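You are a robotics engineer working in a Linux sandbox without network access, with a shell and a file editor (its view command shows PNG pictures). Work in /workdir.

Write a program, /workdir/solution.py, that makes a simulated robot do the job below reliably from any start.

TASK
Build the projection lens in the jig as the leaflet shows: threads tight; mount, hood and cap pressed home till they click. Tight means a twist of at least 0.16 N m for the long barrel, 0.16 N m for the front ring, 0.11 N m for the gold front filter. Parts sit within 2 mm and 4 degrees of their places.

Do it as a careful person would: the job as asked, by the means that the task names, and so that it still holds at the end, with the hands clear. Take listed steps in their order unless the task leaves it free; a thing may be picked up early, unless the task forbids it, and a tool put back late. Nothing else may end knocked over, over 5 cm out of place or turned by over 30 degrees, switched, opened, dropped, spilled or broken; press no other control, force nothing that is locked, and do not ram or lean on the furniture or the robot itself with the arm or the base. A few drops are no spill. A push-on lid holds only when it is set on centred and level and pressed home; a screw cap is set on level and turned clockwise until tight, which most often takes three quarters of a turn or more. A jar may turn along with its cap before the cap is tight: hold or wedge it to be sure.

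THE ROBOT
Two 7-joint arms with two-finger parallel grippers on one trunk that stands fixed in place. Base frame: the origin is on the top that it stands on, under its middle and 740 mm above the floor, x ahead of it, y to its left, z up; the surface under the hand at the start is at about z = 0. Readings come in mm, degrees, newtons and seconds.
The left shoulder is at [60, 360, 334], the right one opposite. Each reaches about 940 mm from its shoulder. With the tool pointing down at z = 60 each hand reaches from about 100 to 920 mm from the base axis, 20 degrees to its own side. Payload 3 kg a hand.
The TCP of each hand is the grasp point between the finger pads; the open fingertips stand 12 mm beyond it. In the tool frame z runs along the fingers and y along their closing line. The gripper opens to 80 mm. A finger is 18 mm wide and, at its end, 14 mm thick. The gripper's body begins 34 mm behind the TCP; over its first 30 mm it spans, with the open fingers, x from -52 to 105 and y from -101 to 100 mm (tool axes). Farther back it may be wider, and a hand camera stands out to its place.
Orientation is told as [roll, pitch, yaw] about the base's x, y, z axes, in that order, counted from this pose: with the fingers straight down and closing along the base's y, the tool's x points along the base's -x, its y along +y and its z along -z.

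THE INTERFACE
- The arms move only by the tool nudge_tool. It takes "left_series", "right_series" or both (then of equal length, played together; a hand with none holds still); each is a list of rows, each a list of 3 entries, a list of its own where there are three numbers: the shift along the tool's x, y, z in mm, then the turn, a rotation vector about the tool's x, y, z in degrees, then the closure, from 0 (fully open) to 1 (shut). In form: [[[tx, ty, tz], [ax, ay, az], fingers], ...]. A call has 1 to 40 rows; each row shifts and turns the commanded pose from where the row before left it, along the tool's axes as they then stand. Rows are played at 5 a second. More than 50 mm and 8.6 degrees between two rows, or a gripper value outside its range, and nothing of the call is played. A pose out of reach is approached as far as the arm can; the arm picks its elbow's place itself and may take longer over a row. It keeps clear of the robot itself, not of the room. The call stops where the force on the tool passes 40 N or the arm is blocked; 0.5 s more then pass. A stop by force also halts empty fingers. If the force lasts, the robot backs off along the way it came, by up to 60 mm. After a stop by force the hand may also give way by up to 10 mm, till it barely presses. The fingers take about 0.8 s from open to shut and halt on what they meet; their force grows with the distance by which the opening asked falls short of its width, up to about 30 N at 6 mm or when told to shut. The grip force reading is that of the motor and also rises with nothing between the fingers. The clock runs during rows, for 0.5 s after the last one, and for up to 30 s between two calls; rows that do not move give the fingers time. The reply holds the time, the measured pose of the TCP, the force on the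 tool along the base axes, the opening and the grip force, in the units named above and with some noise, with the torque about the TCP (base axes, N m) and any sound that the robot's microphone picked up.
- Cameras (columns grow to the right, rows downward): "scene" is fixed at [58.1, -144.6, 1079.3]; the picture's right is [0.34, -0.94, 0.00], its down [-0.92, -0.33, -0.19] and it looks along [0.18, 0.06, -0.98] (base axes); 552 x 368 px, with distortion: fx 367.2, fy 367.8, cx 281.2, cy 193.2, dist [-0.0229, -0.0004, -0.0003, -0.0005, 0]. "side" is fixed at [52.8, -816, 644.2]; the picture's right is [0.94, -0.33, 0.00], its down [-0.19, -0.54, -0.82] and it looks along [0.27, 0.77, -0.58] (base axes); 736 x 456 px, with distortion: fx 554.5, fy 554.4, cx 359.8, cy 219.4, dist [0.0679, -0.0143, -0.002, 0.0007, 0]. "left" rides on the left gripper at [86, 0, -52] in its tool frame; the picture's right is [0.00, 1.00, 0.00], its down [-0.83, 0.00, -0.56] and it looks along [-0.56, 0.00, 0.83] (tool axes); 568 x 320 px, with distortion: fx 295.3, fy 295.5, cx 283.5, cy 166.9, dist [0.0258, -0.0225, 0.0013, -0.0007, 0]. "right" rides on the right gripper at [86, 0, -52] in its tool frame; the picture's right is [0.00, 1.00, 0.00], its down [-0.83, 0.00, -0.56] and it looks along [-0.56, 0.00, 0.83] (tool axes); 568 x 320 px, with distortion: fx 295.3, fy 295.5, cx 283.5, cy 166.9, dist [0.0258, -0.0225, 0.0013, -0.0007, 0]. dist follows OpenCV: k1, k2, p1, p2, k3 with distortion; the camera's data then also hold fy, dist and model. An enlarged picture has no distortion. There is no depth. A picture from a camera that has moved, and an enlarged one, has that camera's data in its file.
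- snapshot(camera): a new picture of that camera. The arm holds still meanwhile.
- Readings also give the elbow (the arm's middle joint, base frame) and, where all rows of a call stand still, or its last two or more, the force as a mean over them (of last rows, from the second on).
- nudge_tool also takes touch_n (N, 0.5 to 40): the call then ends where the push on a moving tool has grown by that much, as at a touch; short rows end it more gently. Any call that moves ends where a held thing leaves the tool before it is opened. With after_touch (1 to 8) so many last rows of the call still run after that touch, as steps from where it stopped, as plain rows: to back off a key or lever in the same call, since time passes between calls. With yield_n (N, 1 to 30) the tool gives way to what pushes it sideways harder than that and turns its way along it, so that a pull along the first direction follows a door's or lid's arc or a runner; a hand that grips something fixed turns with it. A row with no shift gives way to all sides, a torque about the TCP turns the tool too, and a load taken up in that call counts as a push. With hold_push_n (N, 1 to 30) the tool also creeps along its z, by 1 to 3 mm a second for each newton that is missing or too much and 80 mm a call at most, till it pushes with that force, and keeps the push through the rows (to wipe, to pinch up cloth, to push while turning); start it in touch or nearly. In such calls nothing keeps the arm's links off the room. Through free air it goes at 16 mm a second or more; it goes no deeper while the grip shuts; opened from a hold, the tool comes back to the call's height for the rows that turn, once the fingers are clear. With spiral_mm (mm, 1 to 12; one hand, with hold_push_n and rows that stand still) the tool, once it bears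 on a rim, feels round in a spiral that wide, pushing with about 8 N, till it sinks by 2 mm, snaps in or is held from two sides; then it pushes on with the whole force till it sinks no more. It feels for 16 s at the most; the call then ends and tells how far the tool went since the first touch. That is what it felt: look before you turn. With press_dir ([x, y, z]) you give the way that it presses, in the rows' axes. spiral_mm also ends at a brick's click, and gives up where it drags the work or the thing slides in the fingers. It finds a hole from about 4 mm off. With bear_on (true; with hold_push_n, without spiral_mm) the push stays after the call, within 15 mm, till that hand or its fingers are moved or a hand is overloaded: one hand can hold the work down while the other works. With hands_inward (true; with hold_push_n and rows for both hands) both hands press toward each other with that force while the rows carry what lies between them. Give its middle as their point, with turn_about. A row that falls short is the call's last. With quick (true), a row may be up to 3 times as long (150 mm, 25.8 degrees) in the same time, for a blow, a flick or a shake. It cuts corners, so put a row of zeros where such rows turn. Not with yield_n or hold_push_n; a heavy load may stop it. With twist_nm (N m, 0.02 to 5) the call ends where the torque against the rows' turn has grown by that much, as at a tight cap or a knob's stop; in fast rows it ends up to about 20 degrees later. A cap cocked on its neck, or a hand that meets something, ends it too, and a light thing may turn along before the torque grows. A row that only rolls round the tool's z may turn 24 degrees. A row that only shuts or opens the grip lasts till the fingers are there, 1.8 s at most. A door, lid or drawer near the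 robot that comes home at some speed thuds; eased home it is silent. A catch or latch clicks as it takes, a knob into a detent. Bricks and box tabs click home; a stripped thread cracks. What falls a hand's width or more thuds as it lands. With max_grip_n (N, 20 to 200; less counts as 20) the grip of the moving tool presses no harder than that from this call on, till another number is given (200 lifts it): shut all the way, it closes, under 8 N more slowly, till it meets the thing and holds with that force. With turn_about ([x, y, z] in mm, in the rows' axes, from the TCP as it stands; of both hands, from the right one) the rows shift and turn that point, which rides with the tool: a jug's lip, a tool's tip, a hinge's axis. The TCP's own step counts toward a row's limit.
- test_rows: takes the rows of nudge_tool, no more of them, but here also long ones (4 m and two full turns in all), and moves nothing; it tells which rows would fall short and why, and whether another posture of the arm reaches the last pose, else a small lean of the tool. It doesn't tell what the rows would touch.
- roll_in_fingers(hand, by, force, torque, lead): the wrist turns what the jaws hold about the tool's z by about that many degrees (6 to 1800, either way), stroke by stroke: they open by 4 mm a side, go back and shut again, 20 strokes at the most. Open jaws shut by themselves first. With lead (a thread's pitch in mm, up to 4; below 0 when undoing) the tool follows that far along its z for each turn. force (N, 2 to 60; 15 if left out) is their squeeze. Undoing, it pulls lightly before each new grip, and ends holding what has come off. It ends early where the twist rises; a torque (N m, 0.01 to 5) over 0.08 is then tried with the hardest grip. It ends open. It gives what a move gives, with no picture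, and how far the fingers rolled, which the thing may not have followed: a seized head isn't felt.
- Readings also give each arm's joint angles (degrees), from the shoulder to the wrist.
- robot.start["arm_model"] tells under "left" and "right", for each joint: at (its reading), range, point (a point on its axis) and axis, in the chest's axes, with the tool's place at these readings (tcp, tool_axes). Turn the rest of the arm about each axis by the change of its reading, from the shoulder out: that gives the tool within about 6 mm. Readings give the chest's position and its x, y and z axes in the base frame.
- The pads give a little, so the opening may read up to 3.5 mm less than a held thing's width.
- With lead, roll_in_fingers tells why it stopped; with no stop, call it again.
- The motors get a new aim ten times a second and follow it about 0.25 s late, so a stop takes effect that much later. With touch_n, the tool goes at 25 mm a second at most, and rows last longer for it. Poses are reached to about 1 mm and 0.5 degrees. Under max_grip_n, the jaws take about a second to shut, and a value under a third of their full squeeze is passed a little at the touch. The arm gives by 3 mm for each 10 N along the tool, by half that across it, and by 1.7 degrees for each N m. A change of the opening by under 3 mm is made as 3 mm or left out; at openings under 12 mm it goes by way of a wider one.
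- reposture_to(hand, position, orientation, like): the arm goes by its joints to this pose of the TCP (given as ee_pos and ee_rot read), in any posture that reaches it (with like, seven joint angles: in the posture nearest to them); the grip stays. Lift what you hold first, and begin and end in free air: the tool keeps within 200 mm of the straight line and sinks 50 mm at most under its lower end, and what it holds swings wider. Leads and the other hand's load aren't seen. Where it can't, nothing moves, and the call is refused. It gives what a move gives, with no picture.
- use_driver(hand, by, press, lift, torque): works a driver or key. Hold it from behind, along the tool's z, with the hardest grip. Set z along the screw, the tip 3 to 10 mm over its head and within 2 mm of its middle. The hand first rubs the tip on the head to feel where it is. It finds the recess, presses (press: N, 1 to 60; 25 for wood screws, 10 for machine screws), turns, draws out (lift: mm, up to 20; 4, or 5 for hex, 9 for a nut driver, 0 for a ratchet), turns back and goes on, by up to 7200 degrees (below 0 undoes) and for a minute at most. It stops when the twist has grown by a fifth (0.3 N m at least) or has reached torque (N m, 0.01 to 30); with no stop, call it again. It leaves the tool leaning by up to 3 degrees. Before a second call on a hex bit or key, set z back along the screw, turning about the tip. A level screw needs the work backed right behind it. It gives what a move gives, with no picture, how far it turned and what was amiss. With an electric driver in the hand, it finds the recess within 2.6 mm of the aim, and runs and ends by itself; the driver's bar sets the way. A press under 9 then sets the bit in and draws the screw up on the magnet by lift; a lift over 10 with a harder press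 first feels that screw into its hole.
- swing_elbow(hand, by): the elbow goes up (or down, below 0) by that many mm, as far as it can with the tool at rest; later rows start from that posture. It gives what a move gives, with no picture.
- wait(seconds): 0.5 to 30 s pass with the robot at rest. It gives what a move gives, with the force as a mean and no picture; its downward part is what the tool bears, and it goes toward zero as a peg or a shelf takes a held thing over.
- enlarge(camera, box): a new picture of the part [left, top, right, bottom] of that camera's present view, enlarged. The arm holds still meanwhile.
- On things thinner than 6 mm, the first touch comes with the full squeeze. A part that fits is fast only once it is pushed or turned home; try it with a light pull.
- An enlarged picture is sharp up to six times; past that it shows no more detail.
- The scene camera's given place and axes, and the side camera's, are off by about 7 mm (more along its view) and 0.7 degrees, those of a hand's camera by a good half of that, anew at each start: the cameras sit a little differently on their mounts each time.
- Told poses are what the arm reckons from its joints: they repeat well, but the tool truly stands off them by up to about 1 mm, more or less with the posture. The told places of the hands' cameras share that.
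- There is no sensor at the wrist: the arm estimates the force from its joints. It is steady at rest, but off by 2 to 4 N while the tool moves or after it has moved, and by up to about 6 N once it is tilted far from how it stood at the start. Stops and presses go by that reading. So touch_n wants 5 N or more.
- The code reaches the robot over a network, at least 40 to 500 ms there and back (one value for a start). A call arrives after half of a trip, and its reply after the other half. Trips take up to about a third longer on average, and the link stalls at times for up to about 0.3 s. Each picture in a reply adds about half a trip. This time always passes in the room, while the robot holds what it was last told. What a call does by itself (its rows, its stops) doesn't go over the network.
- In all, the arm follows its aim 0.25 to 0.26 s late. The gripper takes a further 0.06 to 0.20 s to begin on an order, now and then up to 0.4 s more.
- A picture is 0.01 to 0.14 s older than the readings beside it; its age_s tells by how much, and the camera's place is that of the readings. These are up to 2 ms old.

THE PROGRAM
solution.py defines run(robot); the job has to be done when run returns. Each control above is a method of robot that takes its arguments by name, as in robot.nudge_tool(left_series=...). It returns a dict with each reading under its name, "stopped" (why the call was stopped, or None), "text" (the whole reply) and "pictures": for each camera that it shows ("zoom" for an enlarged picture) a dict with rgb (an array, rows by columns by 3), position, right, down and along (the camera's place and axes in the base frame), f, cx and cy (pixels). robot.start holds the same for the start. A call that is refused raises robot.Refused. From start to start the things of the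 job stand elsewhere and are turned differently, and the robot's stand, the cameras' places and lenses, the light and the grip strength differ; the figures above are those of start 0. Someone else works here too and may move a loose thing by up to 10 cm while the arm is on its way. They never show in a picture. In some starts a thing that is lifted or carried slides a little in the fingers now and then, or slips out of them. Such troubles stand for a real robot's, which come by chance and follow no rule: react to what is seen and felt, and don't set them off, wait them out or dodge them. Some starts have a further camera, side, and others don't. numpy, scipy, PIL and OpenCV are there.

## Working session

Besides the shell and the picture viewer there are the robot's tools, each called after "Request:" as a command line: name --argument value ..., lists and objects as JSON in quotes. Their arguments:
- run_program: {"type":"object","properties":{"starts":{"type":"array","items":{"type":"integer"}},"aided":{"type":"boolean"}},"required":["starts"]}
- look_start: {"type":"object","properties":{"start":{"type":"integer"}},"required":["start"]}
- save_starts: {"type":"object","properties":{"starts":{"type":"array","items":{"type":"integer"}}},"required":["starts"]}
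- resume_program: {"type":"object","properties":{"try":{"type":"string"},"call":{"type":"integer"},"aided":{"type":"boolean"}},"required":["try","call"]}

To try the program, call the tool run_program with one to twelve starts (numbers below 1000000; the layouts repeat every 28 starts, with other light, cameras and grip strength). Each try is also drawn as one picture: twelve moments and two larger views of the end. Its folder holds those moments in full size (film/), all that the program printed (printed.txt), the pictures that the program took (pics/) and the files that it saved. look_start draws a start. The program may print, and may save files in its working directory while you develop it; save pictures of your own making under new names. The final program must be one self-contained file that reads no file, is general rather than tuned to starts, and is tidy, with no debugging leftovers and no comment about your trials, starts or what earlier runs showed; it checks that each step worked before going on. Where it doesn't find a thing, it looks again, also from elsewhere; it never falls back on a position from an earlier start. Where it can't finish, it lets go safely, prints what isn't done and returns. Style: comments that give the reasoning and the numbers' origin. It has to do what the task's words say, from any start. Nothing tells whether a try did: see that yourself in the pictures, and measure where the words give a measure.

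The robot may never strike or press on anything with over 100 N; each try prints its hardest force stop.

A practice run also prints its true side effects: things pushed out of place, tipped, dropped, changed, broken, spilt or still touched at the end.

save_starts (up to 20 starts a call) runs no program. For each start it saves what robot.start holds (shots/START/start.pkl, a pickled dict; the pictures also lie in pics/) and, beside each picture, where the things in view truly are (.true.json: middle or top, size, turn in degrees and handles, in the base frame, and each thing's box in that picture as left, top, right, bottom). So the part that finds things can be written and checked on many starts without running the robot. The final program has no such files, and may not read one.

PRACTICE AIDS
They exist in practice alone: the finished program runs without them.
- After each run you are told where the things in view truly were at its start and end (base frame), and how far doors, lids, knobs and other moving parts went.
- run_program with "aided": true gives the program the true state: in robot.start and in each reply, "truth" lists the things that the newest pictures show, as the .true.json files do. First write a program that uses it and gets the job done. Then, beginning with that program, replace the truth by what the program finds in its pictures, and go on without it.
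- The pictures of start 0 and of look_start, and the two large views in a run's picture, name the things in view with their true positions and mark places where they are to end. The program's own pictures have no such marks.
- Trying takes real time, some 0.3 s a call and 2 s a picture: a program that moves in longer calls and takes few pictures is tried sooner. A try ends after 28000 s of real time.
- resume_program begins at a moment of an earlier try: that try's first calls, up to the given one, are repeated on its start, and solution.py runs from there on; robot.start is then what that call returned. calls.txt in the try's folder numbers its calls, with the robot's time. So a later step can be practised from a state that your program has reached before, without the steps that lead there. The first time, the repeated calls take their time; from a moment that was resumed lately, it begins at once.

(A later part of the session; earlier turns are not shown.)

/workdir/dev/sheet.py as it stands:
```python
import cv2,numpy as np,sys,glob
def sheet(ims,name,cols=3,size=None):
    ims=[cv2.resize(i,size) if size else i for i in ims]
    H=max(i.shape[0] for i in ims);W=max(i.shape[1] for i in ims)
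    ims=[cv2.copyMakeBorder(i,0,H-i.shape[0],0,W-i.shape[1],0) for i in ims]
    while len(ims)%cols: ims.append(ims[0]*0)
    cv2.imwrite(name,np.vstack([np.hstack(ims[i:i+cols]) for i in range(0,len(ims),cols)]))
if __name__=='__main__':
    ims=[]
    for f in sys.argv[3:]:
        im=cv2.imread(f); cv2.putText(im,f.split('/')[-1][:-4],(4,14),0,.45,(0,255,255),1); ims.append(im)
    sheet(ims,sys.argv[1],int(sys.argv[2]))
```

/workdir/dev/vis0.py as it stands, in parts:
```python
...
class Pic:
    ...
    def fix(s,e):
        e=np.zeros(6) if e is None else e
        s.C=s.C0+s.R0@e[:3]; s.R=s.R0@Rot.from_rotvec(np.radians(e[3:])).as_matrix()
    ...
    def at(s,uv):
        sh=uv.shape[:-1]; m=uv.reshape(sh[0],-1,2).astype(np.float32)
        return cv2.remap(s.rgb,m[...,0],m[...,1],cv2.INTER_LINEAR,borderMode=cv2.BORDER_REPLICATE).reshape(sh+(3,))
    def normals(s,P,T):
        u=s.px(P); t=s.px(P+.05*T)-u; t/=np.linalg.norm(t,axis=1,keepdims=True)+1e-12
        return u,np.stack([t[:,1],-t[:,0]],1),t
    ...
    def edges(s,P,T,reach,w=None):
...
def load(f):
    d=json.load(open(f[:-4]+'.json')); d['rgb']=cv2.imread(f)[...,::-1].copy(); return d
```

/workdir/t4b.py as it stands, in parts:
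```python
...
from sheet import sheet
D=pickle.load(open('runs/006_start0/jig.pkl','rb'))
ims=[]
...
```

```bash
cd /workdir; cat > t7.py <<'E'
import sys; sys.path.insert(0,'dev')
from vis0 import *
from sheet import sheet
def model(j,dim,C):
    a,dzp,px,py,b,dzc=dim
    Rz=Rot.from_euler('z',j[3],degrees=True).as_matrix(); c=Rz.T@(C-j[:3]); P=[];T=[];W=[];K=[]
    s=np.linspace(-.8,.8,14)
    for n in np.array([[1,0,0],[0,1,0],[-1,0,0],[0,-1,0.]]):
        t=np.cross([0,0,1],n); d=c@n
        P.append(n*a+np.outer(s*a,t)); T.append(np.tile(t,(14,1))); W+= [1*(d<a or (d-a)/c[2]>.3)]*14; K+=[0]*14
        e,o=(px,py) if n[0] else (py,px)
        P.append(n*e+np.outer(s*o,t)-[0,0,dzp]); T.append(np.tile(t,(14,1))); W+=[.5*(d<e)]*14; K+=[1]*14
        P.append(n*b+np.outer(s*b,t)-[0,0,dzc]); T.append(np.tile(t,(14,1))); W+=[.0*((b-d)/c[2]>.25)]*14; K+=[2]*14
    return np.vstack(P)@Rz.T+j[:3],np.vstack(T)@Rz.T,np.array(W),np.array(K)
def calib(pics,j0,verbose=True):
    dim=np.array([35.3,5,50,62.5,27.3,2]); E=[]; J=[]
    def meas(p,j,dim,reach):
        P,T,W,K=model(j,dim,p.C); u,n,t=p.normals(P,T); sg=np.sign(((p.px(j[:3])-u)*n).sum(1))*np.where(K==2,-1,1)
        w=np.where((K==1)[:,None],[1.2,0,-.6],[.5,.5,0])*sg[:,None]
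        u,n,g=p.edges(P,T,reach,w); return u,n,W*(g>1.5)
    for p in pics:
        j=np.array(j0,float)
        for reach in(30,15,8,4,2):
            u,n,w=meas(p,j,dim,reach)
            j=least_squares(lambda q:np.r_[w*((p.px(model(q,dim,p.C)[0])-u)*n).sum(1),(q[2]-14)*.1],j,loss='cauchy',f_scale=reach/4).x
        E.append((u,n,w))
    x=np.r_[np.zeros(6),j0,dim,np.zeros(3*len(pics))]
    for it in range(2):
      def res(x):
        o=[(x[10:16]-dim)*.1]
        for i,(p,(u,n,w)) in enumerate(zip(pics,E)):
            p.fix(x[:6]); j=x[6:10].copy(); dj=x[16+3*i:19+3*i]; j[:3]+=dj
            o.append(w*((p.px(model(j,x[10:16],p.C)[0])-u)*n).sum(1)); o.append(dj*.7)
        return np.concatenate(o)
      r=least_squares(res,x,loss='soft_l1',f_scale=.5); x=r.x; E=[]
      for i,p in enumerate(pics):
        p.fix(x[:6]); j=x[6:10].copy(); j[:3]+=x[16+3*i:19+3*i]; E.append(meas(p,j,x[10:16],2))
    print(np.round(x[:6],2),np.round(x[6:10],2),np.round(x[10:16],2),np.sqrt(np.mean(r.fun[r.fun!=0]**2)));print(np.round(x[16:].reshape(-1,3),2).T)
    return x[:6]
if __name__=='__main__':
    D=pickle.load(open('runs/006_start0/jig.pkl','rb'))
    for h in('right','left'): calib([Pic(d[1]) for d in D if d[0]==h],[390,-20,14,0])
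    D=pickle.load(open('runs/011_start33/geo.pkl','rb'))
    e=calib([Pic(d[2]) for d in D if d[0]=='jig'],[390,-122,14,0]); np.save('e33.npy',e)
E
python3 t7.py
```

```text
[ 0.22  1.84 42.87  0.16  0.42 -0.12] [ 3.9349e+02 -1.9250e+01  1.5360e+01  9.0000e-02] [29.42  4.29 41.61 52.27 27.3   2.  ] 0.4959774545612346
[[-0.42  2.57  3.3  -2.65  0.13 -0.16 -0.42  0.05]
 [ 0.24  0.43  0.06 -0.85 -0.25 -3.    2.11  0.14]
 [ 0.2  -9.79 -1.83  3.86  3.24 -4.37  3.6  -0.22]]
[ 0.93  1.06 16.78  0.24  0.05 -0.17] [ 3.9066e+02 -1.9190e+01  1.0130e+01  2.2000e-01] [33.78  3.84 51.06 60.13 27.3   2.  ] 0.2624550402448286
[[-0.23  0.59 -0.32 -0.41  0.45  0.67  0.22 -1.79]
 [ 0.06 -0.14  0.06 -0.01  0.19 -1.27  0.53  0.03]
 [ 1.16 -3.97  0.23  0.32  0.6  -2.37  0.4  -0.84]]
[ 1.6  -3.12 -8.   -0.31  0.24 -0.3 ] [ 3.8815e+02 -1.1930e+02  1.4990e+01 -1.0000e-01] [35.38  5.   50.   62.5  27.3   2.  ] 0.08140828675920564
[[ 0.2   0.07 -0.13  0.18 -0.18 -0.14]
 [ 0.22 -0.04 -0.01  0.08 -0.23 -0.02]
 [ 0.31 -0.08 -0.03 -0.08 -0.11  0.01]]
```

```bash
cd /workdir; cat > t8.py <<'E'
import sys; sys.path.insert(0,'dev')
from vis0 import *
from sheet import sheet
D=pickle.load(open('runs/011_start33/geo.pkl','rb')); e=np.load('e33.npy')
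pics=[Pic(d[2],e) for d in D if d[0]=='jig']; j=np.array([388.15,-119.3,0])
ims=[]
A=np.arange(24,70,.1); Z=np.arange(20,-2,-.1)
for axis in (0,1):
  for sg in (1,-1):
    n=np.eye(3)[axis]*sg; t=np.cross([0,0,1],n); S=0
    for p in pics:
        s=np.linspace(-20,20,21)
        P=j+A[None,:,None,None]*n+Z[:,None,None,None]*np.array([0,0,1.])+s[None,None,:,None]*t
        gx=cv2.Sobel(p.rgb,cv2.CV_32F,1,0)/8; gy=cv2.Sobel(p.rgb,cv2.CV_32F,0,1)/8
        p.rgb0=p.rgb; p.rgb=np.sqrt(gx**2+gy**2); S=S+np.minimum(p.at(p.px(P)).mean((2,3)),6); p.rgb=p.rgb0
    im=cv2.applyColorMap((S/S.max()*255).astype(np.uint8),cv2.COLORMAP_JET); im=cv2.resize(im,None,fx=1.8,fy=1.8); ims.append(im)
    m=(S==cv2.dilate(S,np.ones((15,9))))&(S>.55*S.max())
    print(axis,sg,[(round(A[b],1),round(Z[a],1),round(float(S[a,b]))) for a,b in zip(*np.nonzero(m))])
sheet(ims,'pics/a.png',2)
names=[]
for d in D:
    if d[0]!='jig' and d[0] not in names: names.append(d[0])
ims=[]
for n in names:
    v=[d[2]['rgb'][::-1,::-1,::-1] for d in D if d[0]==n][-3:]
    ims+=[cv2.resize(i,(568,320))[:,110:-110] for i in v[-2:]] if len(v)>1 else []
sheet(ims,'pics/b.png',6,(290,267))
E
python3 t8.py | sed 's/np.float64//g'
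```

```text
0 1 [((25.5), (20.0), 31), ((51.3), (19.1), 26), ((35.3), (18.6), 30), ((36.5), (17.5), 28), ((27.2), (16.5), 34), ((35.1), (16.5), 36), ((35.2), (16.5), 36), ((35.1), (16.4), 36), ((35.2), (16.4), 36), ((35.3), (16.4), 36), ((35.1), (16.3), 36), ((35.2), (16.3), 36), ((35.3), (16.3), 36), ((35.1), (16.2), 36), ((35.2), (16.2), 36), ((35.3), (16.2), 36), ((35.4), (16.2), 36), ((35.1), (16.1), 36), ((35.2), (16.1), 36), ((35.3), (16.1), 36), ((35.4), (16.1), 36), ((35.5), (16.1), 36), ((35.1), (16.0), 36), ((35.2), (16.0), 36), ((35.3), (16.0), 36), ((35.4), (16.0), 36), ((35.5), (16.0), 36), ((35.1), (15.9), 36), ((35.2), (15.9), 36), ((35.3), (15.9), 36), ((35.4), (15.9), 36), ((35.5), (15.9), 36), ((35.6), (15.9), 36), ((28.4), (15.8), 34), ((35.1), (15.8), 36), ((35.2), (15.8), 36), ((35.3), (15.8), 36), ((35.4), (15.8), 36), ((35.5), (15.8), 36), ((35.6), (15.8), 36), ((35.1), (15.7), 36), ((35.2), (15.7), 36), ((35.3), (15.7), 36), ((35.4), (15.7), 36), ((35.5), (15.7), 36), ((35.6), (15.7), 36), ((35.7), (15.7), 36), ((35.1), (15.6), 36), ((35.2), (15.6), 36), ((35.3), (15.6), 36), ((35.4), (15.6), 36), ((35.5), (15.6), 36), ((35.6), (15.6), 36), ((35.7), (15.6), 36), ((27.1), (15.5), 36), ((35.1), (15.5), 36), ((35.2), (15.5), 36), ((35.3), (15.5), 36), ((35.4), (15.5), 36), ((35.5), (15.5), 36), ((35.6), (15.5), 36), ((35.7), (15.5), 36), ((27.1), (15.4), 36), ((35.1), (15.4), 36), ((35.2), (15.4), 36), ((35.3), (15.4), 36), ((35.4), (15.4), 36), ((35.5), (15.4), 36), ((35.6), (15.4), 36), ((35.7), (15.4), 36), ((35.8), (15.4), 36), ((27.1), (15.3), 36), ((27.2), (15.3), 36), ((35.1), (15.3), 36), ((35.2), (15.3), 36), ((35.3), (15.3), 36), ((35.4), (15.3), 36), ((35.5), (15.3), 36), ((35.6), (15.3), 36), ((35.7), (15.3), 36), ((35.8), (15.3), 36), ((27.0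), (15.2), 36), ((27.1), (15.2), 36), ((27.2), (15.2), 36), ((27.3), (15.2), 36), ((35.0), (15.2), 36), ((35.1), (15.2), 36), ((35.2), (15.2), 36), ((35.3), (15.2), 36), ((35.4), (15.2), 36), ((35.5), (15.2), 36), ((35.6), (15.2), 36), ((35.7), (15.2), 36), ((35.8), (15.2), 36), ((27.0), (15.1), 36), ((27.1), (15.1), 36), ((27.2), (15.1), 36), ((27.3), (15.1), 36), ((35.0), (15.1), 36), ((35.1), (15.1), 36), ((35.2), (15.1), 36), ((35.3), (15.1), 36), ((35.4), (15.1), 36), ((35.5), (15.1), 36), ((35.6), (15.1), 36), ((35.7), (15.1), 36), ((35.8), (15.1), 36), ((27.0), (15.0), 36), ((27.1), (15.0), 36), ((27.2), (15.0), 36), ((27.3), (15.0), 36), ((27.4), (15.0), 36), ((35.0), (15.0), 36), ((35.1), (15.0), 36), ((35.2), (15.0), 36), ((35.3), (15.0), 36), ((35.4), (15.0), 36), ((35.5), (15.0), 36), ((35.6), (15.0), 36), ((35.7), (15.0), 36), ((35.8), (15.0), 36), ((35.9), (15.0), 36), ((27.0), (14.9), 36), ((27.1), (14.9), 36), ((27.2), (14.9), 36), ((27.3), (14.9), 36), ((27.4), (14.9), 36), ((35.0), (14.9), 36), ((35.1), (14.9), 36), ((35.2), (14.9), 36), ((35.3), (14.9), 36), ((35.4), (14.9), 36), ((35.5), (14.9), 36), ((35.6), (14.9), 36), ((35.7), (14.9), 36), ((35.8), (14.9), 36), ((35.9), (14.9), 36), ((53.6), (14.9), 28), ((27.0), (14.8), 36), ((27.1), (14.8), 36), ((27.2), (14.8), 36), ((27.3), (14.8), 36), ((27.4), (14.8), 36), ((27.5), (14.8), 36), ((35.0), (14.8), 36), ((35.1), (14.8), 36), ((35.2), (14.8), 36), ((35.3), (14.8), 36), ((35.4), (14.8), 36), ((35.5), (14.8), 36), ((35.6), (14.8), 36), ((35.7), (14.8), 36), ((35.8), (14.8), 36), ((35.9), (14.8), 36), ((27.0), (14.7), 36), ((27.1), (14.7), 36), ((27.2), (14.7), 36), ((27.3), (14.7), 36), ((27.4), (14.7), 36), ((27.5), (14.7), 36), ((35.0), (14.7), 36), ((35.1), (14.7), 36), ((35.2), (14.7), 36), ((35.3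), (14.7), 36), ((35.4), (14.7), 36), ((35.5), (14.7), 36), ((35.6), (14.7), 36), ((35.7), (14.7), 36), ((35.8), (14.7), 36), ((35.9), (14.7), 36), ((55.4), (14.7), 22), ((27.0), (14.6), 36), ((27.1), (14.6), 36), ((27.2), (14.6), 36), ((27.3), (14.6), 36), ((27.4), (14.6), 36), ((27.5), (14.6), 36), ((35.0), (14.6), 36), ((35.1), (14.6), 36), ((35.2), (14.6), 36), ((35.3), (14.6), 36), ((35.4), (14.6), 36), ((35.5), (14.6), 36), ((35.6), (14.6), 36), ((35.7), (14.6), 36), ((35.8), (14.6), 36), ((35.9), (14.6), 36), ((36.0), (14.6), 36), ((27.0), (14.5), 36), ((27.1), (14.5), 36), ((27.2), (14.5), 36), ((27.3), (14.5), 36), ((27.4), (14.5), 36), ((27.5), (14.5), 36), ((35.0), (14.5), 36), ((35.1), (14.5), 36), ((35.2), (14.5), 36), ((35.3), (14.5), 36), ((35.4), (14.5), 36), ((35.5), (14.5), 36), ((35.6), (14.5), 36), ((35.7), (14.5), 36), ((35.8), (14.5), 36), ((35.9), (14.5), 36), ((36.0), (14.5), 36), ((27.0), (14.4), 36), ((27.1), (14.4), 36), ((27.2), (14.4), 36), ((27.3), (14.4), 36), ((27.4), (14.4), 36), ((27.5), (14.4), 36), ((35.1), (14.4), 36), ((35.2), (14.4), 36), ((35.3), (14.4), 36), ((35.4), (14.4), 36), ((35.5), (14.4), 36), ((35.6), (14.4), 36), ((35.7), (14.4), 36), ((35.8), (14.4), 36), ((35.9), (14.4), 36), ((36.0), (14.4), 36), ((26.9), (14.3), 36), ((27.0), (14.3), 36), ((27.1), (14.3), 36), ((27.2), (14.3), 36), ((27.3), (14.3), 36), ((27.4), (14.3), 36), ((27.5), (14.3), 36), ((28.6), (14.3), 34), ((35.1), (14.3), 36), ((35.2), (14.3), 36), ((35.3), (14.3), 36), ((35.4), (14.3), 36), ((35.5), (14.3), 36), ((35.6), (14.3), 36), ((35.7), (14.3), 36), ((35.8), (14.3), 36), ((35.9), (14.3), 36), ((36.0), (14.3), 36), ((26.9), (14.2), 36), ((27.0), (14.2), 36), ((27.1), (14.2), 36), ((27.2), (14.2), 36), ((27.3), (14.2), 36), ((27.4), (14.2), 36), ((27.5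), (14.2), 36), ((27.6), (14.2), 36), ((35.1), (14.2), 36), ((35.2), (14.2), 36), ((35.3), (14.2), 36), ((35.4), (14.2), 36), ((35.5), (14.2), 36), ((35.6), (14.2), 36), ((35.7), (14.2), 36), ((35.8), (14.2), 36), ((35.9), (14.2), 36), ((36.0), (14.2), 36), ((26.9), (14.1), 36), ((27.0), (14.1), 36), ((27.1), (14.1), 36), ((27.2), (14.1), 36), ((27.3), (14.1), 36), ((27.4), (14.1), 36), ((27.5), (14.1), 36), ((27.6), (14.1), 36), ((35.2), (14.1), 36), ((35.3), (14.1), 36), ((35.4), (14.1), 36), ((35.5), (14.1), 36), ((35.6), (14.1), 36), ((35.7), (14.1), 36), ((35.8), (14.1), 36), ((35.9), (14.1), 36), ((36.0), (14.1), 36), ((36.1), (14.1), 36), ((26.9), (14.0), 36), ((27.0), (14.0), 36), ((27.1), (14.0), 36), ((27.2), (14.0), 36), ((27.3), (14.0), 36), ((27.4), (14.0), 36), ((27.5), (14.0), 36), ((27.6), (14.0), 36), ((35.2), (14.0), 36), ((35.3), (14.0), 36), ((35.4), (14.0), 36), ((35.5), (14.0), 36), ((35.6), (14.0), 36), ((35.7), (14.0), 36), ((35.8), (14.0), 36), ((35.9), (14.0), 36), ((36.0), (14.0), 36), ((36.1), (14.0), 36), ((26.9), (13.9), 36), ((27.0), (13.9), 36), ((27.1), (13.9), 36), ((27.2), (13.9), 36), ((27.3), (13.9), 36), ((27.4), (13.9), 36), ((27.5), (13.9), 36), ((27.6), (13.9), 36), ((35.3), (13.9), 36), ((35.4), (13.9), 36), ((35.5), (13.9), 36), ((35.6), (13.9), 36), ((35.7), (13.9), 36), ((35.8), (13.9), 36), ((35.9), (13.9), 36), ((36.0), (13.9), 36), ((36.1), (13.9), 36), ((26.9), (13.8), 36), ((27.0), (13.8), 36), ((27.1), (13.8), 36), ((27.2), (13.8), 36), ((27.3), (13.8), 36), ((27.4), (13.8), 36), ((27.5), (13.8), 36), ((27.6), (13.8), 36), ((35.4), (13.8), 36), ((35.5), (13.8), 36), ((35.6), (13.8), 36), ((35.7), (13.8), 36), ((35.8), (13.8), 36), ((35.9), (13.8), 36), ((36.0), (13.8), 36), ((36.1), (13.8), 36), ((26.9), (13.7), 36), ((27.0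), (13.7), 36), ((27.1), (13.7), 36), ((27.2), (13.7), 36), ((27.3), (13.7), 36), ((27.4), (13.7), 36), ((27.5), (13.7), 36), ((27.6), (13.7), 36), ((35.4), (13.7), 36), ((35.5), (13.7), 36), ((35.6), (13.7), 36), ((35.7), (13.7), 36), ((35.8), (13.7), 36), ((35.9), (13.7), 36), ((36.0), (13.7), 36), ((36.1), (13.7), 36), ((26.9), (13.6), 36), ((27.0), (13.6), 36), ((27.1), (13.6), 36), ((27.2), (13.6), 36), ((27.3), (13.6), 36), ((27.4), (13.6), 36), ((27.5), (13.6), 36), ((27.6), (13.6), 36), ((35.5), (13.6), 36), ((35.6), (13.6), 36), ((35.7), (13.6), 36), ((35.8), (13.6), 36), ((35.9), (13.6), 36), ((36.0), (13.6), 36), ((36.1), (13.6), 36), ((36.2), (13.6), 36), ((26.9), (13.5), 36), ((27.0), (13.5), 36), ((27.1), (13.5), 36), ((27.2), (13.5), 36), ((27.3), (13.5), 36), ((27.4), (13.5), 36), ((27.5), (13.5), 36), ((27.6), (13.5), 36), ((27.7), (13.5), 36), ((35.5), (13.5), 36), ((35.6), (13.5), 36), ((35.7), (13.5), 36), ((35.8), (13.5), 36), ((35.9), (13.5), 36), ((36.0), (13.5), 36), ((36.1), (13.5), 36), ((36.2), (13.5), 36), ((26.9), (13.4), 36), ((27.0), (13.4), 36), ((27.1), (13.4), 36), ((27.2), (13.4), 36), ((27.3), (13.4), 36), ((27.4), (13.4), 36), ((27.5), (13.4), 36), ((27.6), (13.4), 36), ((27.7), (13.4), 36), ((35.6), (13.4), 36), ((35.7), (13.4), 36), ((35.8), (13.4), 36), ((35.9), (13.4), 36), ((36.0), (13.4), 36), ((36.1), (13.4), 36), ((36.2), (13.4), 36), ((26.9), (13.3), 36), ((27.0), (13.3), 36), ((27.1), (13.3), 36), ((27.2), (13.3), 36), ((27.3), (13.3), 36), ((27.4), (13.3), 36), ((27.5), (13.3), 36), ((27.6), (13.3), 36), ((27.7), (13.3), 36), ((35.7), (13.3), 36), ((35.8), (13.3), 36), ((35.9), (13.3), 36), ((36.0), (13.3), 36), ((36.1), (13.3), 36), ((36.2), (13.3), 36), ((27.0), (13.2), 36), ((27.1), (13.2), 36), ((27.2), (13.2), 36), ((27.3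), (13.2), 36), ((27.4), (13.2), 36), ((27.5), (13.2), 36), ((27.6), (13.2), 36), ((27.7), (13.2), 36), ((35.7), (13.2), 36), ((35.8), (13.2), 36), ((35.9), (13.2), 36), ((36.0), (13.2), 36), ((36.1), (13.2), 36), ((36.2), (13.2), 36), ((27.0), (13.1), 36), ((27.1), (13.1), 36), ((27.2), (13.1), 36), ((27.3), (13.1), 36), ((27.4), (13.1), 36), ((27.5), (13.1), 36), ((27.6), (13.1), 36), ((27.7), (13.1), 36), ((35.8), (13.1), 36), ((35.9), (13.1), 36), ((36.0), (13.1), 36), ((36.1), (13.1), 36), ((36.2), (13.1), 36), ((27.1), (13.0), 36), ((27.2), (13.0), 36), ((27.3), (13.0), 36), ((27.4), (13.0), 36), ((27.5), (13.0), 36), ((27.6), (13.0), 36), ((27.7), (13.0), 36), ((28.6), (13.0), 32), ((35.9), (13.0), 36), ((36.0), (13.0), 36), ((36.1), (13.0), 36), ((36.2), (13.0), 36), ((27.2), (12.9), 36), ((27.3), (12.9), 36), ((27.4), (12.9), 36), ((27.5), (12.9), 36), ((27.6), (12.9), 36), ((27.7), (12.9), 36), ((35.9), (12.9), 36), ((36.0), (12.9), 36), ((36.1), (12.9), 36), ((36.2), (12.9), 36), ((27.2), (12.8), 36), ((27.3), (12.8), 36), ((27.4), (12.8), 36), ((27.5), (12.8), 36), ((27.6), (12.8), 36), ((27.7), (12.8), 36), ((27.8), (12.8), 36), ((36.0), (12.8), 36), ((36.1), (12.8), 36), ((36.2), (12.8), 36), ((27.3), (12.7), 36), ((27.4), (12.7), 36), ((27.5), (12.7), 36), ((27.6), (12.7), 36), ((27.7), (12.7), 36), ((27.8), (12.7), 36), ((36.0), (12.7), 36), ((36.1), (12.7), 36), ((36.2), (12.7), 36), ((27.3), (12.6), 36), ((27.4), (12.6), 36), ((27.5), (12.6), 36), ((27.6), (12.6), 36), ((27.7), (12.6), 36), ((27.8), (12.6), 36), ((36.1), (12.6), 36), ((36.2), (12.6), 36), ((27.4), (12.5), 36), ((27.5), (12.5), 36), ((27.6), (12.5), 36), ((27.7), (12.5), 36), ((27.8), (12.5), 36), ((36.2), (12.5), 36), ((27.5), (12.4), 36), ((27.6), (12.4), 36), ((27.7), (12.4), 36), ((27.8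), (12.4), 36), ((36.2), (12.4), 36), ((27.5), (12.3), 36), ((27.6), (12.3), 36), ((27.7), (12.3), 36), ((27.8), (12.3), 36), ((27.6), (12.2), 36), ((27.7), (12.2), 36), ((27.8), (12.2), 36), ((26.7), (12.1), 36), ((27.6), (12.1), 36), ((27.7), (12.1), 36), ((27.8), (12.1), 36), ((27.9), (12.1), 36), ((26.8), (12.0), 36), ((27.7), (12.0), 36), ((27.8), (12.0), 36), ((27.9), (12.0), 36), ((26.8), (11.9), 36), ((27.7), (11.9), 36), ((27.8), (11.9), 36), ((27.9), (11.9), 36), ((26.8), (11.8), 36), ((26.9), (11.8), 36), ((27.8), (11.8), 36), ((27.9), (11.8), 36), ((26.8), (11.7), 36), ((26.9), (11.7), 36), ((27.9), (11.7), 36), ((53.7), (11.7), 36), ((26.8), (11.6), 36), ((26.9), (11.6), 36), ((27.0), (11.6), 36), ((27.9), (11.6), 36), ((53.7), (11.6), 36), ((26.8), (11.5), 36), ((26.9), (11.5), 36), ((27.0), (11.5), 36), ((53.7), (11.5), 36), ((53.8), (11.5), 36), ((26.8), (11.4), 36), ((26.9), (11.4), 36), ((27.0), (11.4), 36), ((27.1), (11.4), 36), ((53.7), (11.4), 36), ((53.8), (11.4), 36), ((53.9), (11.4), 36), ((26.9), (11.3), 36), ((27.0), (11.3), 36), ((27.1), (11.3), 36), ((27.2), (11.3), 36), ((53.7), (11.3), 36), ((53.8), (11.3), 36), ((53.9), (11.3), 36), ((54.0), (11.3), 36), ((26.9), (11.2), 36), ((27.0), (11.2), 36), ((27.1), (11.2), 36), ((27.2), (11.2), 36), ((53.7), (11.2), 36), ((53.8), (11.2), 36), ((53.9), (11.2), 36), ((54.0), (11.2), 36), ((26.9), (11.1), 36), ((27.0), (11.1), 36), ((27.1), (11.1), 36), ((27.2), (11.1), 36), ((27.3), (11.1), 36), ((53.7), (11.1), 36), ((53.8), (11.1), 36), ((53.9), (11.1), 36), ((54.0), (11.1), 36), ((54.1), (11.1), 36), ((26.9), (11.0), 36), ((27.0), (11.0), 36), ((27.1), (11.0), 36), ((27.2), (11.0), 36), ((27.3), (11.0), 36), ((53.7), (11.0), 36), ((53.8), (11.0), 36), ((53.9), (11.0), 36), ((54.0), (11.0), 36), ((54.1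), (11.0), 36), ((54.2), (11.0), 36), ((26.9), (10.9), 36), ((27.0), (10.9), 36), ((27.1), (10.9), 36), ((27.2), (10.9), 36), ((27.3), (10.9), 36), ((27.4), (10.9), 36), ((53.7), (10.9), 36), ((53.8), (10.9), 36), ((53.9), (10.9), 36), ((54.0), (10.9), 36), ((54.1), (10.9), 36), ((54.2), (10.9), 36), ((26.9), (10.8), 36), ((27.0), (10.8), 36), ((27.1), (10.8), 36), ((27.2), (10.8), 36), ((27.3), (10.8), 36), ((27.4), (10.8), 36), ((27.5), (10.8), 36), ((53.7), (10.8), 36), ((53.8), (10.8), 36), ((53.9), (10.8), 36), ((54.0), (10.8), 36), ((54.1), (10.8), 36), ((54.2), (10.8), 36), ((54.3), (10.8), 36), ((26.9), (10.7), 36), ((27.0), (10.7), 36), ((27.1), (10.7), 36), ((27.2), (10.7), 36), ((27.3), (10.7), 36), ((27.4), (10.7), 36), ((27.5), (10.7), 36), ((53.7), (10.7), 36), ((53.8), (10.7), 36), ((53.9), (10.7), 36), ((54.0), (10.7), 36), ((54.1), (10.7), 36), ((54.2), (10.7), 36), ((54.3), (10.7), 36), ((54.4), (10.7), 36), ((27.0), (10.6), 36), ((27.1), (10.6), 36), ((27.2), (10.6), 36), ((27.3), (10.6), 36), ((27.4), (10.6), 36), ((27.5), (10.6), 36), ((27.6), (10.6), 36), ((53.7), (10.6), 36), ((53.8), (10.6), 36), ((53.9), (10.6), 36), ((54.0), (10.6), 36), ((54.1), (10.6), 36), ((54.2), (10.6), 36), ((54.3), (10.6), 36), ((54.4), (10.6), 36), ((54.5), (10.6), 36), ((27.0), (10.5), 36), ((27.1), (10.5), 36), ((27.2), (10.5), 36), ((27.3), (10.5), 36), ((27.4), (10.5), 36), ((27.5), (10.5), 36), ((27.6), (10.5), 36), ((53.7), (10.5), 36), ((53.8), (10.5), 36), ((53.9), (10.5), 36), ((54.0), (10.5), 36), ((54.1), (10.5), 36), ((54.2), (10.5), 36), ((54.3), (10.5), 36), ((54.4), (10.5), 36), ((54.5), (10.5), 36), ((27.0), (10.4), 36), ((27.1), (10.4), 36), ((27.2), (10.4), 36), ((27.3), (10.4), 36), ((27.4), (10.4), 36), ((27.5), (10.4), 36), ((27.6), (10.4), 36), ((27.7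), (10.4), 36), ((53.7), (10.4), 36), ((53.8), (10.4), 36), ((53.9), (10.4), 36), ((54.0), (10.4), 36), ((54.1), (10.4), 36), ((54.2), (10.4), 36), ((54.3), (10.4), 36), ((54.4), (10.4), 36), ((54.5), (10.4), 36), ((54.6), (10.4), 36), ((27.0), (10.3), 36), ((27.1), (10.3), 36), ((27.2), (10.3), 36), ((27.3), (10.3), 36), ((27.4), (10.3), 36), ((27.5), (10.3), 36), ((27.6), (10.3), 36), ((27.7), (10.3), 36), ((53.7), (10.3), 36), ((53.8), (10.3), 36), ((53.9), (10.3), 36), ((54.0), (10.3), 36), ((54.1), (10.3), 36), ((54.2), (10.3), 36), ((54.3), (10.3), 36), ((54.4), (10.3), 36), ((54.5), (10.3), 36), ((54.6), (10.3), 36), ((27.0), (10.2), 36), ((27.1), (10.2), 36), ((27.2), (10.2), 36), ((27.3), (10.2), 36), ((27.4), (10.2), 36), ((27.5), (10.2), 36), ((27.6), (10.2), 36), ((27.7), (10.2), 36), ((53.7), (10.2), 36), ((53.8), (10.2), 36), ((53.9), (10.2), 36), ((54.0), (10.2), 36), ((54.1), (10.2), 36), ((54.2), (10.2), 36), ((54.3), (10.2), 36), ((54.4), (10.2), 36), ((54.5), (10.2), 36), ((54.6), (10.2), 36), ((54.7), (10.2), 36), ((27.0), (10.1), 36), ((27.1), (10.1), 36), ((27.2), (10.1), 36), ((27.3), (10.1), 36), ((27.4), (10.1), 36), ((27.5), (10.1), 36), ((27.6), (10.1), 36), ((27.7), (10.1), 36), ((53.7), (10.1), 36), ((53.8), (10.1), 36), ((53.9), (10.1), 36), ((54.0), (10.1), 36), ((54.1), (10.1), 36), ((54.2), (10.1), 36), ((54.3), (10.1), 36), ((54.4), (10.1), 36), ((54.5), (10.1), 36), ((54.6), (10.1), 36), ((54.7), (10.1), 36), ((27.1), (10.0), 36), ((27.2), (10.0), 36), ((27.3), (10.0), 36), ((27.4), (10.0), 36), ((27.5), (10.0), 36), ((27.6), (10.0), 36), ((27.7), (10.0), 36), ((53.7), (10.0), 36), ((53.8), (10.0), 36), ((53.9), (10.0), 36), ((54.0), (10.0), 36), ((54.1), (10.0), 36), ((54.2), (10.0), 36), ((54.3), (10.0), 36), ((54.4), (10.0), 36), ((54.5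), (10.0), 36), ((54.6), (10.0), 36), ((54.7), (10.0), 36), ((27.1), (9.9), 36), ((27.2), (9.9), 36), ((27.3), (9.9), 36), ((27.4), (9.9), 36), ((27.5), (9.9), 36), ((27.6), (9.9), 36), ((27.7), (9.9), 36), ((53.7), (9.9), 36), ((53.8), (9.9), 36), ((53.9), (9.9), 36), ((54.0), (9.9), 36), ((54.1), (9.9), 36), ((54.2), (9.9), 36), ((54.3), (9.9), 36), ((54.4), (9.9), 36), ((54.5), (9.9), 36), ((54.6), (9.9), 36), ((54.7), (9.9), 36), ((54.8), (9.9), 36), ((27.1), (9.8), 36), ((27.2), (9.8), 36), ((27.3), (9.8), 36), ((27.4), (9.8), 36), ((27.5), (9.8), 36), ((27.6), (9.8), 36), ((53.7), (9.8), 36), ((53.8), (9.8), 36), ((53.9), (9.8), 36), ((54.0), (9.8), 36), ((54.1), (9.8), 36), ((54.2), (9.8), 36), ((54.3), (9.8), 36), ((54.4), (9.8), 36), ((54.5), (9.8), 36), ((54.6), (9.8), 36), ((54.7), (9.8), 36), ((54.8), (9.8), 36), ((27.1), (9.7), 36), ((27.2), (9.7), 36), ((27.3), (9.7), 36), ((27.4), (9.7), 36), ((27.5), (9.7), 36), ((27.6), (9.7), 36), ((28.1), (9.7), 36), ((53.7), (9.7), 36), ((53.8), (9.7), 36), ((53.9), (9.7), 36), ((54.0), (9.7), 36), ((54.1), (9.7), 36), ((54.2), (9.7), 36), ((54.3), (9.7), 36), ((54.4), (9.7), 36), ((54.5), (9.7), 36), ((54.6), (9.7), 36), ((54.7), (9.7), 36), ((54.8), (9.7), 36), ((54.9), (9.7), 36), ((27.1), (9.6), 36), ((27.2), (9.6), 36), ((27.3), (9.6), 36), ((27.4), (9.6), 36), ((27.5), (9.6), 36), ((27.6), (9.6), 36), ((28.0), (9.6), 36), ((28.1), (9.6), 36), ((53.7), (9.6), 36), ((53.8), (9.6), 36), ((53.9), (9.6), 36), ((54.0), (9.6), 36), ((54.1), (9.6), 36), ((54.2), (9.6), 36), ((54.3), (9.6), 36), ((54.4), (9.6), 36), ((54.5), (9.6), 36), ((54.6), (9.6), 36), ((54.7), (9.6), 36), ((54.8), (9.6), 36), ((54.9), (9.6), 36), ((27.2), (9.5), 36), ((27.3), (9.5), 36), ((27.4), (9.5), 36), ((27.5), (9.5), 36), ((27.6), (9.5), 36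), ((28.0), (9.5), 36), ((28.1), (9.5), 36), ((38.2), (9.5), 34), ((53.7), (9.5), 36), ((53.8), (9.5), 36), ((53.9), (9.5), 36), ((54.0), (9.5), 36), ((54.1), (9.5), 36), ((54.2), (9.5), 36), ((54.3), (9.5), 36), ((54.4), (9.5), 36), ((54.5), (9.5), 36), ((54.6), (9.5), 36), ((54.7), (9.5), 36), ((54.8), (9.5), 36), ((54.9), (9.5), 36), ((27.2), (9.4), 36), ((27.3), (9.4), 36), ((27.4), (9.4), 36), ((27.5), (9.4), 36), ((27.6), (9.4), 36), ((28.0), (9.4), 36), ((28.1), (9.4), 36), ((53.8), (9.4), 36), ((53.9), (9.4), 36), ((54.0), (9.4), 36), ((54.1), (9.4), 36), ((54.2), (9.4), 36), ((54.3), (9.4), 36), ((54.4), (9.4), 36), ((54.5), (9.4), 36), ((54.6), (9.4), 36), ((54.7), (9.4), 36), ((54.8), (9.4), 36), ((54.9), (9.4), 36), ((55.0), (9.4), 36), ((27.3), (9.3), 36), ((27.4), (9.3), 36), ((27.5), (9.3), 36), ((27.6), (9.3), 36), ((28.0), (9.3), 36), ((28.1), (9.3), 36), ((53.8), (9.3), 36), ((53.9), (9.3), 36), ((54.0), (9.3), 36), ((54.1), (9.3), 36), ((54.2), (9.3), 36), ((54.3), (9.3), 36), ((54.4), (9.3), 36), ((54.5), (9.3), 36), ((54.6), (9.3), 36), ((54.7), (9.3), 36), ((54.8), (9.3), 36), ((54.9), (9.3), 36), ((55.0), (9.3), 36), ((27.3), (9.2), 36), ((27.4), (9.2), 36), ((27.5), (9.2), 36), ((27.6), (9.2), 36), ((28.0), (9.2), 36), ((28.1), (9.2), 36), ((53.9), (9.2), 36), ((54.0), (9.2), 36), ((54.1), (9.2), 36), ((54.2), (9.2), 36), ((54.3), (9.2), 36), ((54.4), (9.2), 36), ((54.5), (9.2), 36), ((54.6), (9.2), 36), ((54.7), (9.2), 36), ((54.8), (9.2), 36), ((54.9), (9.2), 36), ((55.0), (9.2), 36), ((27.4), (9.1), 36), ((27.5), (9.1), 36), ((28.0), (9.1), 36), ((28.1), (9.1), 36), ((54.0), (9.1), 36), ((54.1), (9.1), 36), ((54.2), (9.1), 36), ((54.3), (9.1), 36), ((54.4), (9.1), 36), ((54.5), (9.1), 36), ((54.6), (9.1), 36), ((54.7), (9.1), 36), ((54.8), (9.1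), 36), ((54.9), (9.1), 36), ((55.0), (9.1), 36), ((55.1), (9.1), 36), ((27.4), (9.0), 36), ((27.5), (9.0), 36), ((28.0), (9.0), 36), ((28.1), (9.0), 36), ((54.0), (9.0), 36), ((54.1), (9.0), 36), ((54.2), (9.0), 36), ((54.3), (9.0), 36), ((54.4), (9.0), 36), ((54.5), (9.0), 36), ((54.6), (9.0), 36), ((54.7), (9.0), 36), ((54.8), (9.0), 36), ((54.9), (9.0), 36), ((55.0), (9.0), 36), ((55.1), (9.0), 36), ((27.5), (8.9), 36), ((28.0), (8.9), 36), ((28.1), (8.9), 36), ((54.1), (8.9), 36), ((54.2), (8.9), 36), ((54.3), (8.9), 36), ((54.4), (8.9), 36), ((54.5), (8.9), 36), ((54.6), (8.9), 36), ((54.7), (8.9), 36), ((54.8), (8.9), 36), ((54.9), (8.9), 36), ((55.0), (8.9), 36), ((55.1), (8.9), 36), ((55.2), (8.9), 36), ((27.9), (8.8), 36), ((28.0), (8.8), 36), ((28.1), (8.8), 36), ((54.2), (8.8), 36), ((54.3), (8.8), 36), ((54.4), (8.8), 36), ((54.5), (8.8), 36), ((54.6), (8.8), 36), ((54.7), (8.8), 36), ((54.8), (8.8), 36), ((54.9), (8.8), 36), ((55.0), (8.8), 36), ((55.1), (8.8), 36), ((55.2), (8.8), 36), ((27.9), (8.7), 36), ((28.0), (8.7), 36), ((54.2), (8.7), 36), ((54.3), (8.7), 36), ((54.4), (8.7), 36), ((54.5), (8.7), 36), ((54.6), (8.7), 36), ((54.7), (8.7), 36), ((54.8), (8.7), 36), ((54.9), (8.7), 36), ((55.0), (8.7), 36), ((55.1), (8.7), 36), ((55.2), (8.7), 36), ((27.9), (8.6), 36), ((28.0), (8.6), 36), ((54.3), (8.6), 36), ((54.4), (8.6), 36), ((54.5), (8.6), 36), ((54.6), (8.6), 36), ((54.7), (8.6), 36), ((54.8), (8.6), 36), ((54.9), (8.6), 36), ((55.0), (8.6), 36), ((55.1), (8.6), 36), ((55.2), (8.6), 36), ((27.9), (8.5), 36), ((28.0), (8.5), 36), ((54.4), (8.5), 36), ((54.5), (8.5), 36), ((54.6), (8.5), 36), ((54.7), (8.5), 36), ((54.8), (8.5), 36), ((54.9), (8.5), 36), ((55.0), (8.5), 36), ((55.1), (8.5), 36), ((55.2), (8.5), 36), ((55.3), (8.5), 36), ((27.9),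 (8.4), 36), ((28.0), (8.4), 36), ((54.5), (8.4), 36), ((54.6), (8.4), 36), ((54.7), (8.4), 36), ((54.8), (8.4), 36), ((54.9), (8.4), 36), ((55.0), (8.4), 36), ((55.1), (8.4), 36), ((55.2), (8.4), 36), ((55.3), (8.4), 36), ((27.9), (8.3), 36), ((28.0), (8.3), 36), ((54.5), (8.3), 36), ((54.6), (8.3), 36), ((54.7), (8.3), 36), ((54.8), (8.3), 36), ((54.9), (8.3), 36), ((55.0), (8.3), 36), ((55.1), (8.3), 36), ((55.2), (8.3), 36), ((55.3), (8.3), 36), ((27.9), (8.2), 36), ((28.0), (8.2), 36), ((54.6), (8.2), 36), ((54.7), (8.2), 36), ((54.8), (8.2), 36), ((54.9), (8.2), 36), ((55.0), (8.2), 36), ((55.1), (8.2), 36), ((55.2), (8.2), 36), ((55.3), (8.2), 36), ((28.0), (8.1), 36), ((54.7), (8.1), 36), ((54.8), (8.1), 36), ((54.9), (8.1), 36), ((55.0), (8.1), 36), ((55.1), (8.1), 36), ((55.2), (8.1), 36), ((55.3), (8.1), 36), ((55.4), (8.1), 36), ((28.0), (8.0), 36), ((54.7), (8.0), 36), ((54.8), (8.0), 36), ((54.9), (8.0), 36), ((55.0), (8.0), 36), ((55.1), (8.0), 36), ((55.2), (8.0), 36), ((55.3), (8.0), 36), ((55.4), (8.0), 36), ((54.8), (7.9), 36), ((54.9), (7.9), 36), ((55.0), (7.9), 36), ((55.1), (7.9), 36), ((55.2), (7.9), 36), ((55.3), (7.9), 36), ((55.4), (7.9), 36), ((54.9), (7.8), 36), ((55.0), (7.8), 36), ((55.1), (7.8), 36), ((55.2), (7.8), 36), ((55.3), (7.8), 36), ((55.4), (7.8), 36), ((55.0), (7.7), 36), ((55.1), (7.7), 36), ((55.2), (7.7), 36), ((55.3), (7.7), 36), ((55.4), (7.7), 36), ((55.5), (7.7), 36), ((55.0), (7.6), 36), ((55.1), (7.6), 36), ((55.2), (7.6), 36), ((55.3), (7.6), 36), ((55.4), (7.6), 36), ((55.5), (7.6), 36), ((55.1), (7.5), 36), ((55.2), (7.5), 36), ((55.3), (7.5), 36), ((55.4), (7.5), 36), ((55.5), (7.5), 36), ((55.2), (7.4), 36), ((55.3), (7.4), 36), ((55.4), (7.4), 36), ((55.5), (7.4), 36), ((55.2), (7.3), 36), ((55.3), (7.3), 36), ((55.4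), (7.3), 36), ((55.5), (7.3), 36), ((55.3), (7.2), 36), ((55.4), (7.2), 36), ((55.5), (7.2), 36), ((55.6), (7.2), 36), ((55.4), (7.1), 36), ((55.5), (7.1), 36), ((55.6), (7.1), 36), ((55.5), (7.0), 36), ((55.6), (7.0), 36), ((55.5), (6.9), 36), ((55.6), (6.9), 36), ((55.6), (6.8), 36), ((38.1), (6.2), 27), ((27.7), (6.1), 33), ((29.4), (5.7), 29), ((58.1), (4.7), 23), ((37.7), (3.4), 30), ((30.0), (1.9), 25), ((29.0), (0.5), 26), ((37.8), (0.1), 30), ((39.2), (-1.9), 26)]
< truncated lines 2-4 >
...3), 36), ((35.9), (13.3), 36), ((36.0), (13.3), 36), ((36.1), (13.3), 36), ((26.9), (13.2), 36), ((27.0), (13.2), 36), ((27.1), (13.2), 36), ((27.2), (13.2), 36), ((27.3), (13.2), 36), ((27.4), (13.2), 36), ((27.5), (13.2), 36), ((27.6), (13.2), 36), ((27.7), (13.2), 36), ((28.4), (13.2), 36), ((35.6), (13.2), 36), ((35.7), (13.2), 36), ((35.8), (13.2), 36), ((35.9), (13.2), 36), ((36.0), (13.2), 36), ((36.1), (13.2), 36), ((26.9), (13.1), 36), ((27.0), (13.1), 36), ((27.1), (13.1), 36), ((27.2), (13.1), 36), ((27.3), (13.1), 36), ((27.4), (13.1), 36), ((27.5), (13.1), 36), ((27.6), (13.1), 36), ((27.7), (13.1), 36), ((27.8), (13.1), 36), ((28.4), (13.1), 36), ((35.6), (13.1), 36), ((35.7), (13.1), 36), ((35.8), (13.1), 36), ((35.9), (13.1), 36), ((36.0), (13.1), 36), ((36.1), (13.1), 36), ((26.9), (13.0), 36), ((27.0), (13.0), 36), ((27.1), (13.0), 36), ((27.2), (13.0), 36), ((27.3), (13.0), 36), ((27.4), (13.0), 36), ((27.5), (13.0), 36), ((27.6), (13.0), 36), ((27.7), (13.0), 36), ((27.8), (13.0), 36), ((28.4), (13.0), 36), ((28.5), (13.0), 36), ((35.6), (13.0), 36), ((35.7), (13.0), 36), ((35.8), (13.0), 36), ((35.9), (13.0), 36), ((36.0), (13.0), 36), ((36.1), (13.0), 36), ((27.0), (12.9), 36), ((27.1), (12.9), 36), ((27.2), (12.9), 36), ((27.3), (12.9), 36), ((27.4), (12.9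), 36), ((27.5), (12.9), 36), ((27.6), (12.9), 36), ((27.7), (12.9), 36), ((27.8), (12.9), 36), ((28.5), (12.9), 36), ((35.7), (12.9), 36), ((35.8), (12.9), 36), ((35.9), (12.9), 36), ((36.0), (12.9), 36), ((63.4), (12.9), 30), ((27.0), (12.8), 36), ((27.1), (12.8), 36), ((27.2), (12.8), 36), ((27.3), (12.8), 36), ((27.4), (12.8), 36), ((27.5), (12.8), 36), ((27.6), (12.8), 36), ((27.7), (12.8), 36), ((27.8), (12.8), 36), ((28.5), (12.8), 36), ((35.7), (12.8), 36), ((35.8), (12.8), 36), ((35.9), (12.8), 36), ((36.0), (12.8), 36), ((27.0), (12.7), 36), ((27.1), (12.7), 36), ((27.2), (12.7), 36), ((27.3), (12.7), 36), ((27.4), (12.7), 36), ((27.5), (12.7), 36), ((27.6), (12.7), 36), ((27.7), (12.7), 36), ((27.8), (12.7), 36), ((28.5), (12.7), 36), ((28.6), (12.7), 36), ((35.8), (12.7), 36), ((35.9), (12.7), 36), ((36.0), (12.7), 36), ((27.1), (12.6), 36), ((27.2), (12.6), 36), ((27.3), (12.6), 36), ((27.4), (12.6), 36), ((27.5), (12.6), 36), ((27.6), (12.6), 36), ((27.7), (12.6), 36), ((27.8), (12.6), 36), ((28.5), (12.6), 36), ((28.6), (12.6), 36), ((35.8), (12.6), 36), ((35.9), (12.6), 36), ((36.0), (12.6), 36), ((27.1), (12.5), 36), ((27.2), (12.5), 36), ((27.3), (12.5), 36), ((27.4), (12.5), 36), ((27.5), (12.5), 36), ((27.6), (12.5), 36), ((27.7), (12.5), 36), ((27.8), (12.5), 36), ((28.5), (12.5), 36), ((28.6), (12.5), 36), ((35.8), (12.5), 36), ((35.9), (12.5), 36), ((36.0), (12.5), 36), ((27.1), (12.4), 36), ((27.2), (12.4), 36), ((27.3), (12.4), 36), ((27.4), (12.4), 36), ((27.5), (12.4), 36), ((27.6), (12.4), 36), ((27.7), (12.4), 36), ((27.8), (12.4), 36), ((27.9), (12.4), 36), ((28.5), (12.4), 36), ((28.6), (12.4), 36), ((35.9), (12.4), 36), ((36.0), (12.4), 36), ((27.2), (12.3), 36), ((27.3), (12.3), 36), ((27.4), (12.3), 36), ((27.5), (12.3), 36), ((27.6), (12.3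), 36), ((27.7), (12.3), 36), ((27.8), (12.3), 36), ((27.9), (12.3), 36), ((28.5), (12.3), 36), ((28.6), (12.3), 36), ((35.9), (12.3), 36), ((36.0), (12.3), 36), ((27.2), (12.2), 36), ((27.3), (12.2), 36), ((27.4), (12.2), 36), ((27.5), (12.2), 36), ((27.6), (12.2), 36), ((27.7), (12.2), 36), ((27.8), (12.2), 36), ((27.9), (12.2), 36), ((28.6), (12.2), 36), ((36.0), (12.2), 36), ((27.2), (12.1), 36), ((27.3), (12.1), 36), ((27.4), (12.1), 36), ((27.5), (12.1), 36), ((27.6), (12.1), 36), ((27.7), (12.1), 36), ((27.8), (12.1), 36), ((27.9), (12.1), 36), ((28.6), (12.1), 36), ((36.0), (12.1), 36), ((27.3), (12.0), 36), ((27.4), (12.0), 36), ((27.5), (12.0), 36), ((27.6), (12.0), 36), ((27.7), (12.0), 36), ((27.8), (12.0), 36), ((27.9), (12.0), 36), ((36.0), (12.0), 36), ((27.3), (11.9), 36), ((27.4), (11.9), 36), ((27.5), (11.9), 36), ((27.6), (11.9), 36), ((27.7), (11.9), 36), ((27.8), (11.9), 36), ((27.9), (11.9), 36), ((27.3), (11.8), 36), ((27.4), (11.8), 36), ((27.5), (11.8), 36), ((27.6), (11.8), 36), ((27.7), (11.8), 36), ((27.8), (11.8), 36), ((27.9), (11.8), 36), ((27.4), (11.7), 36), ((27.5), (11.7), 36), ((27.6), (11.7), 36), ((27.7), (11.7), 36), ((27.8), (11.7), 36), ((27.9), (11.7), 36), ((27.4), (11.6), 36), ((27.5), (11.6), 36), ((27.6), (11.6), 36), ((27.7), (11.6), 36), ((27.8), (11.6), 36), ((27.9), (11.6), 36), ((27.4), (11.5), 36), ((27.5), (11.5), 36), ((27.6), (11.5), 36), ((27.7), (11.5), 36), ((27.8), (11.5), 36), ((27.9), (11.5), 36), ((27.5), (11.4), 36), ((27.6), (11.4), 36), ((27.7), (11.4), 36), ((27.8), (11.4), 36), ((27.9), (11.4), 36), ((27.5), (11.3), 36), ((27.6), (11.3), 36), ((27.7), (11.3), 36), ((27.8), (11.3), 36), ((27.9), (11.3), 36), ((27.6), (11.2), 36), ((27.7), (11.2), 36), ((27.8), (11.2), 36), ((27.9), (11.2), 36), ((28.0), (11.2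), 36), ((24.0), (11.1), 29), ((27.6), (11.1), 36), ((27.7), (11.1), 36), ((27.8), (11.1), 36), ((27.9), (11.1), 36), ((28.0), (11.1), 36), ((27.6), (11.0), 36), ((27.7), (11.0), 36), ((27.8), (11.0), 36), ((27.9), (11.0), 36), ((28.0), (11.0), 36), ((27.7), (10.9), 36), ((27.8), (10.9), 36), ((27.9), (10.9), 36), ((28.0), (10.9), 36), ((36.4), (10.9), 34), ((27.7), (10.8), 36), ((27.8), (10.8), 36), ((27.9), (10.8), 36), ((28.0), (10.8), 36), ((27.7), (10.7), 36), ((27.8), (10.7), 36), ((27.9), (10.7), 36), ((28.0), (10.7), 36), ((27.8), (10.6), 36), ((27.9), (10.6), 36), ((28.0), (10.6), 36), ((27.8), (10.5), 36), ((27.9), (10.5), 36), ((28.0), (10.5), 36), ((27.8), (10.4), 36), ((27.9), (10.4), 36), ((28.0), (10.4), 36), ((27.9), (10.3), 36), ((28.0), (10.3), 36), ((27.9), (10.2), 36), ((28.0), (10.2), 36), ((27.9), (10.1), 36), ((28.0), (10.1), 36), ((28.0), (10.0), 36), ((28.0), (9.9), 36), ((28.0), (9.8), 36), ((28.1), (9.6), 36), ((28.1), (9.5), 36), ((29.5), (7.7), 31), ((65.5), (7.6), 30), ((29.4), (6.7), 31), ((27.7), (4.9), 33), ((37.5), (1.4), 25), ((25.0), (1.2), 27), ((37.6), (0.5), 25), ((67.2), (0.3), 25), ((28.6), (-1.9), 29), ((37.8), (-1.9), 26)]
```

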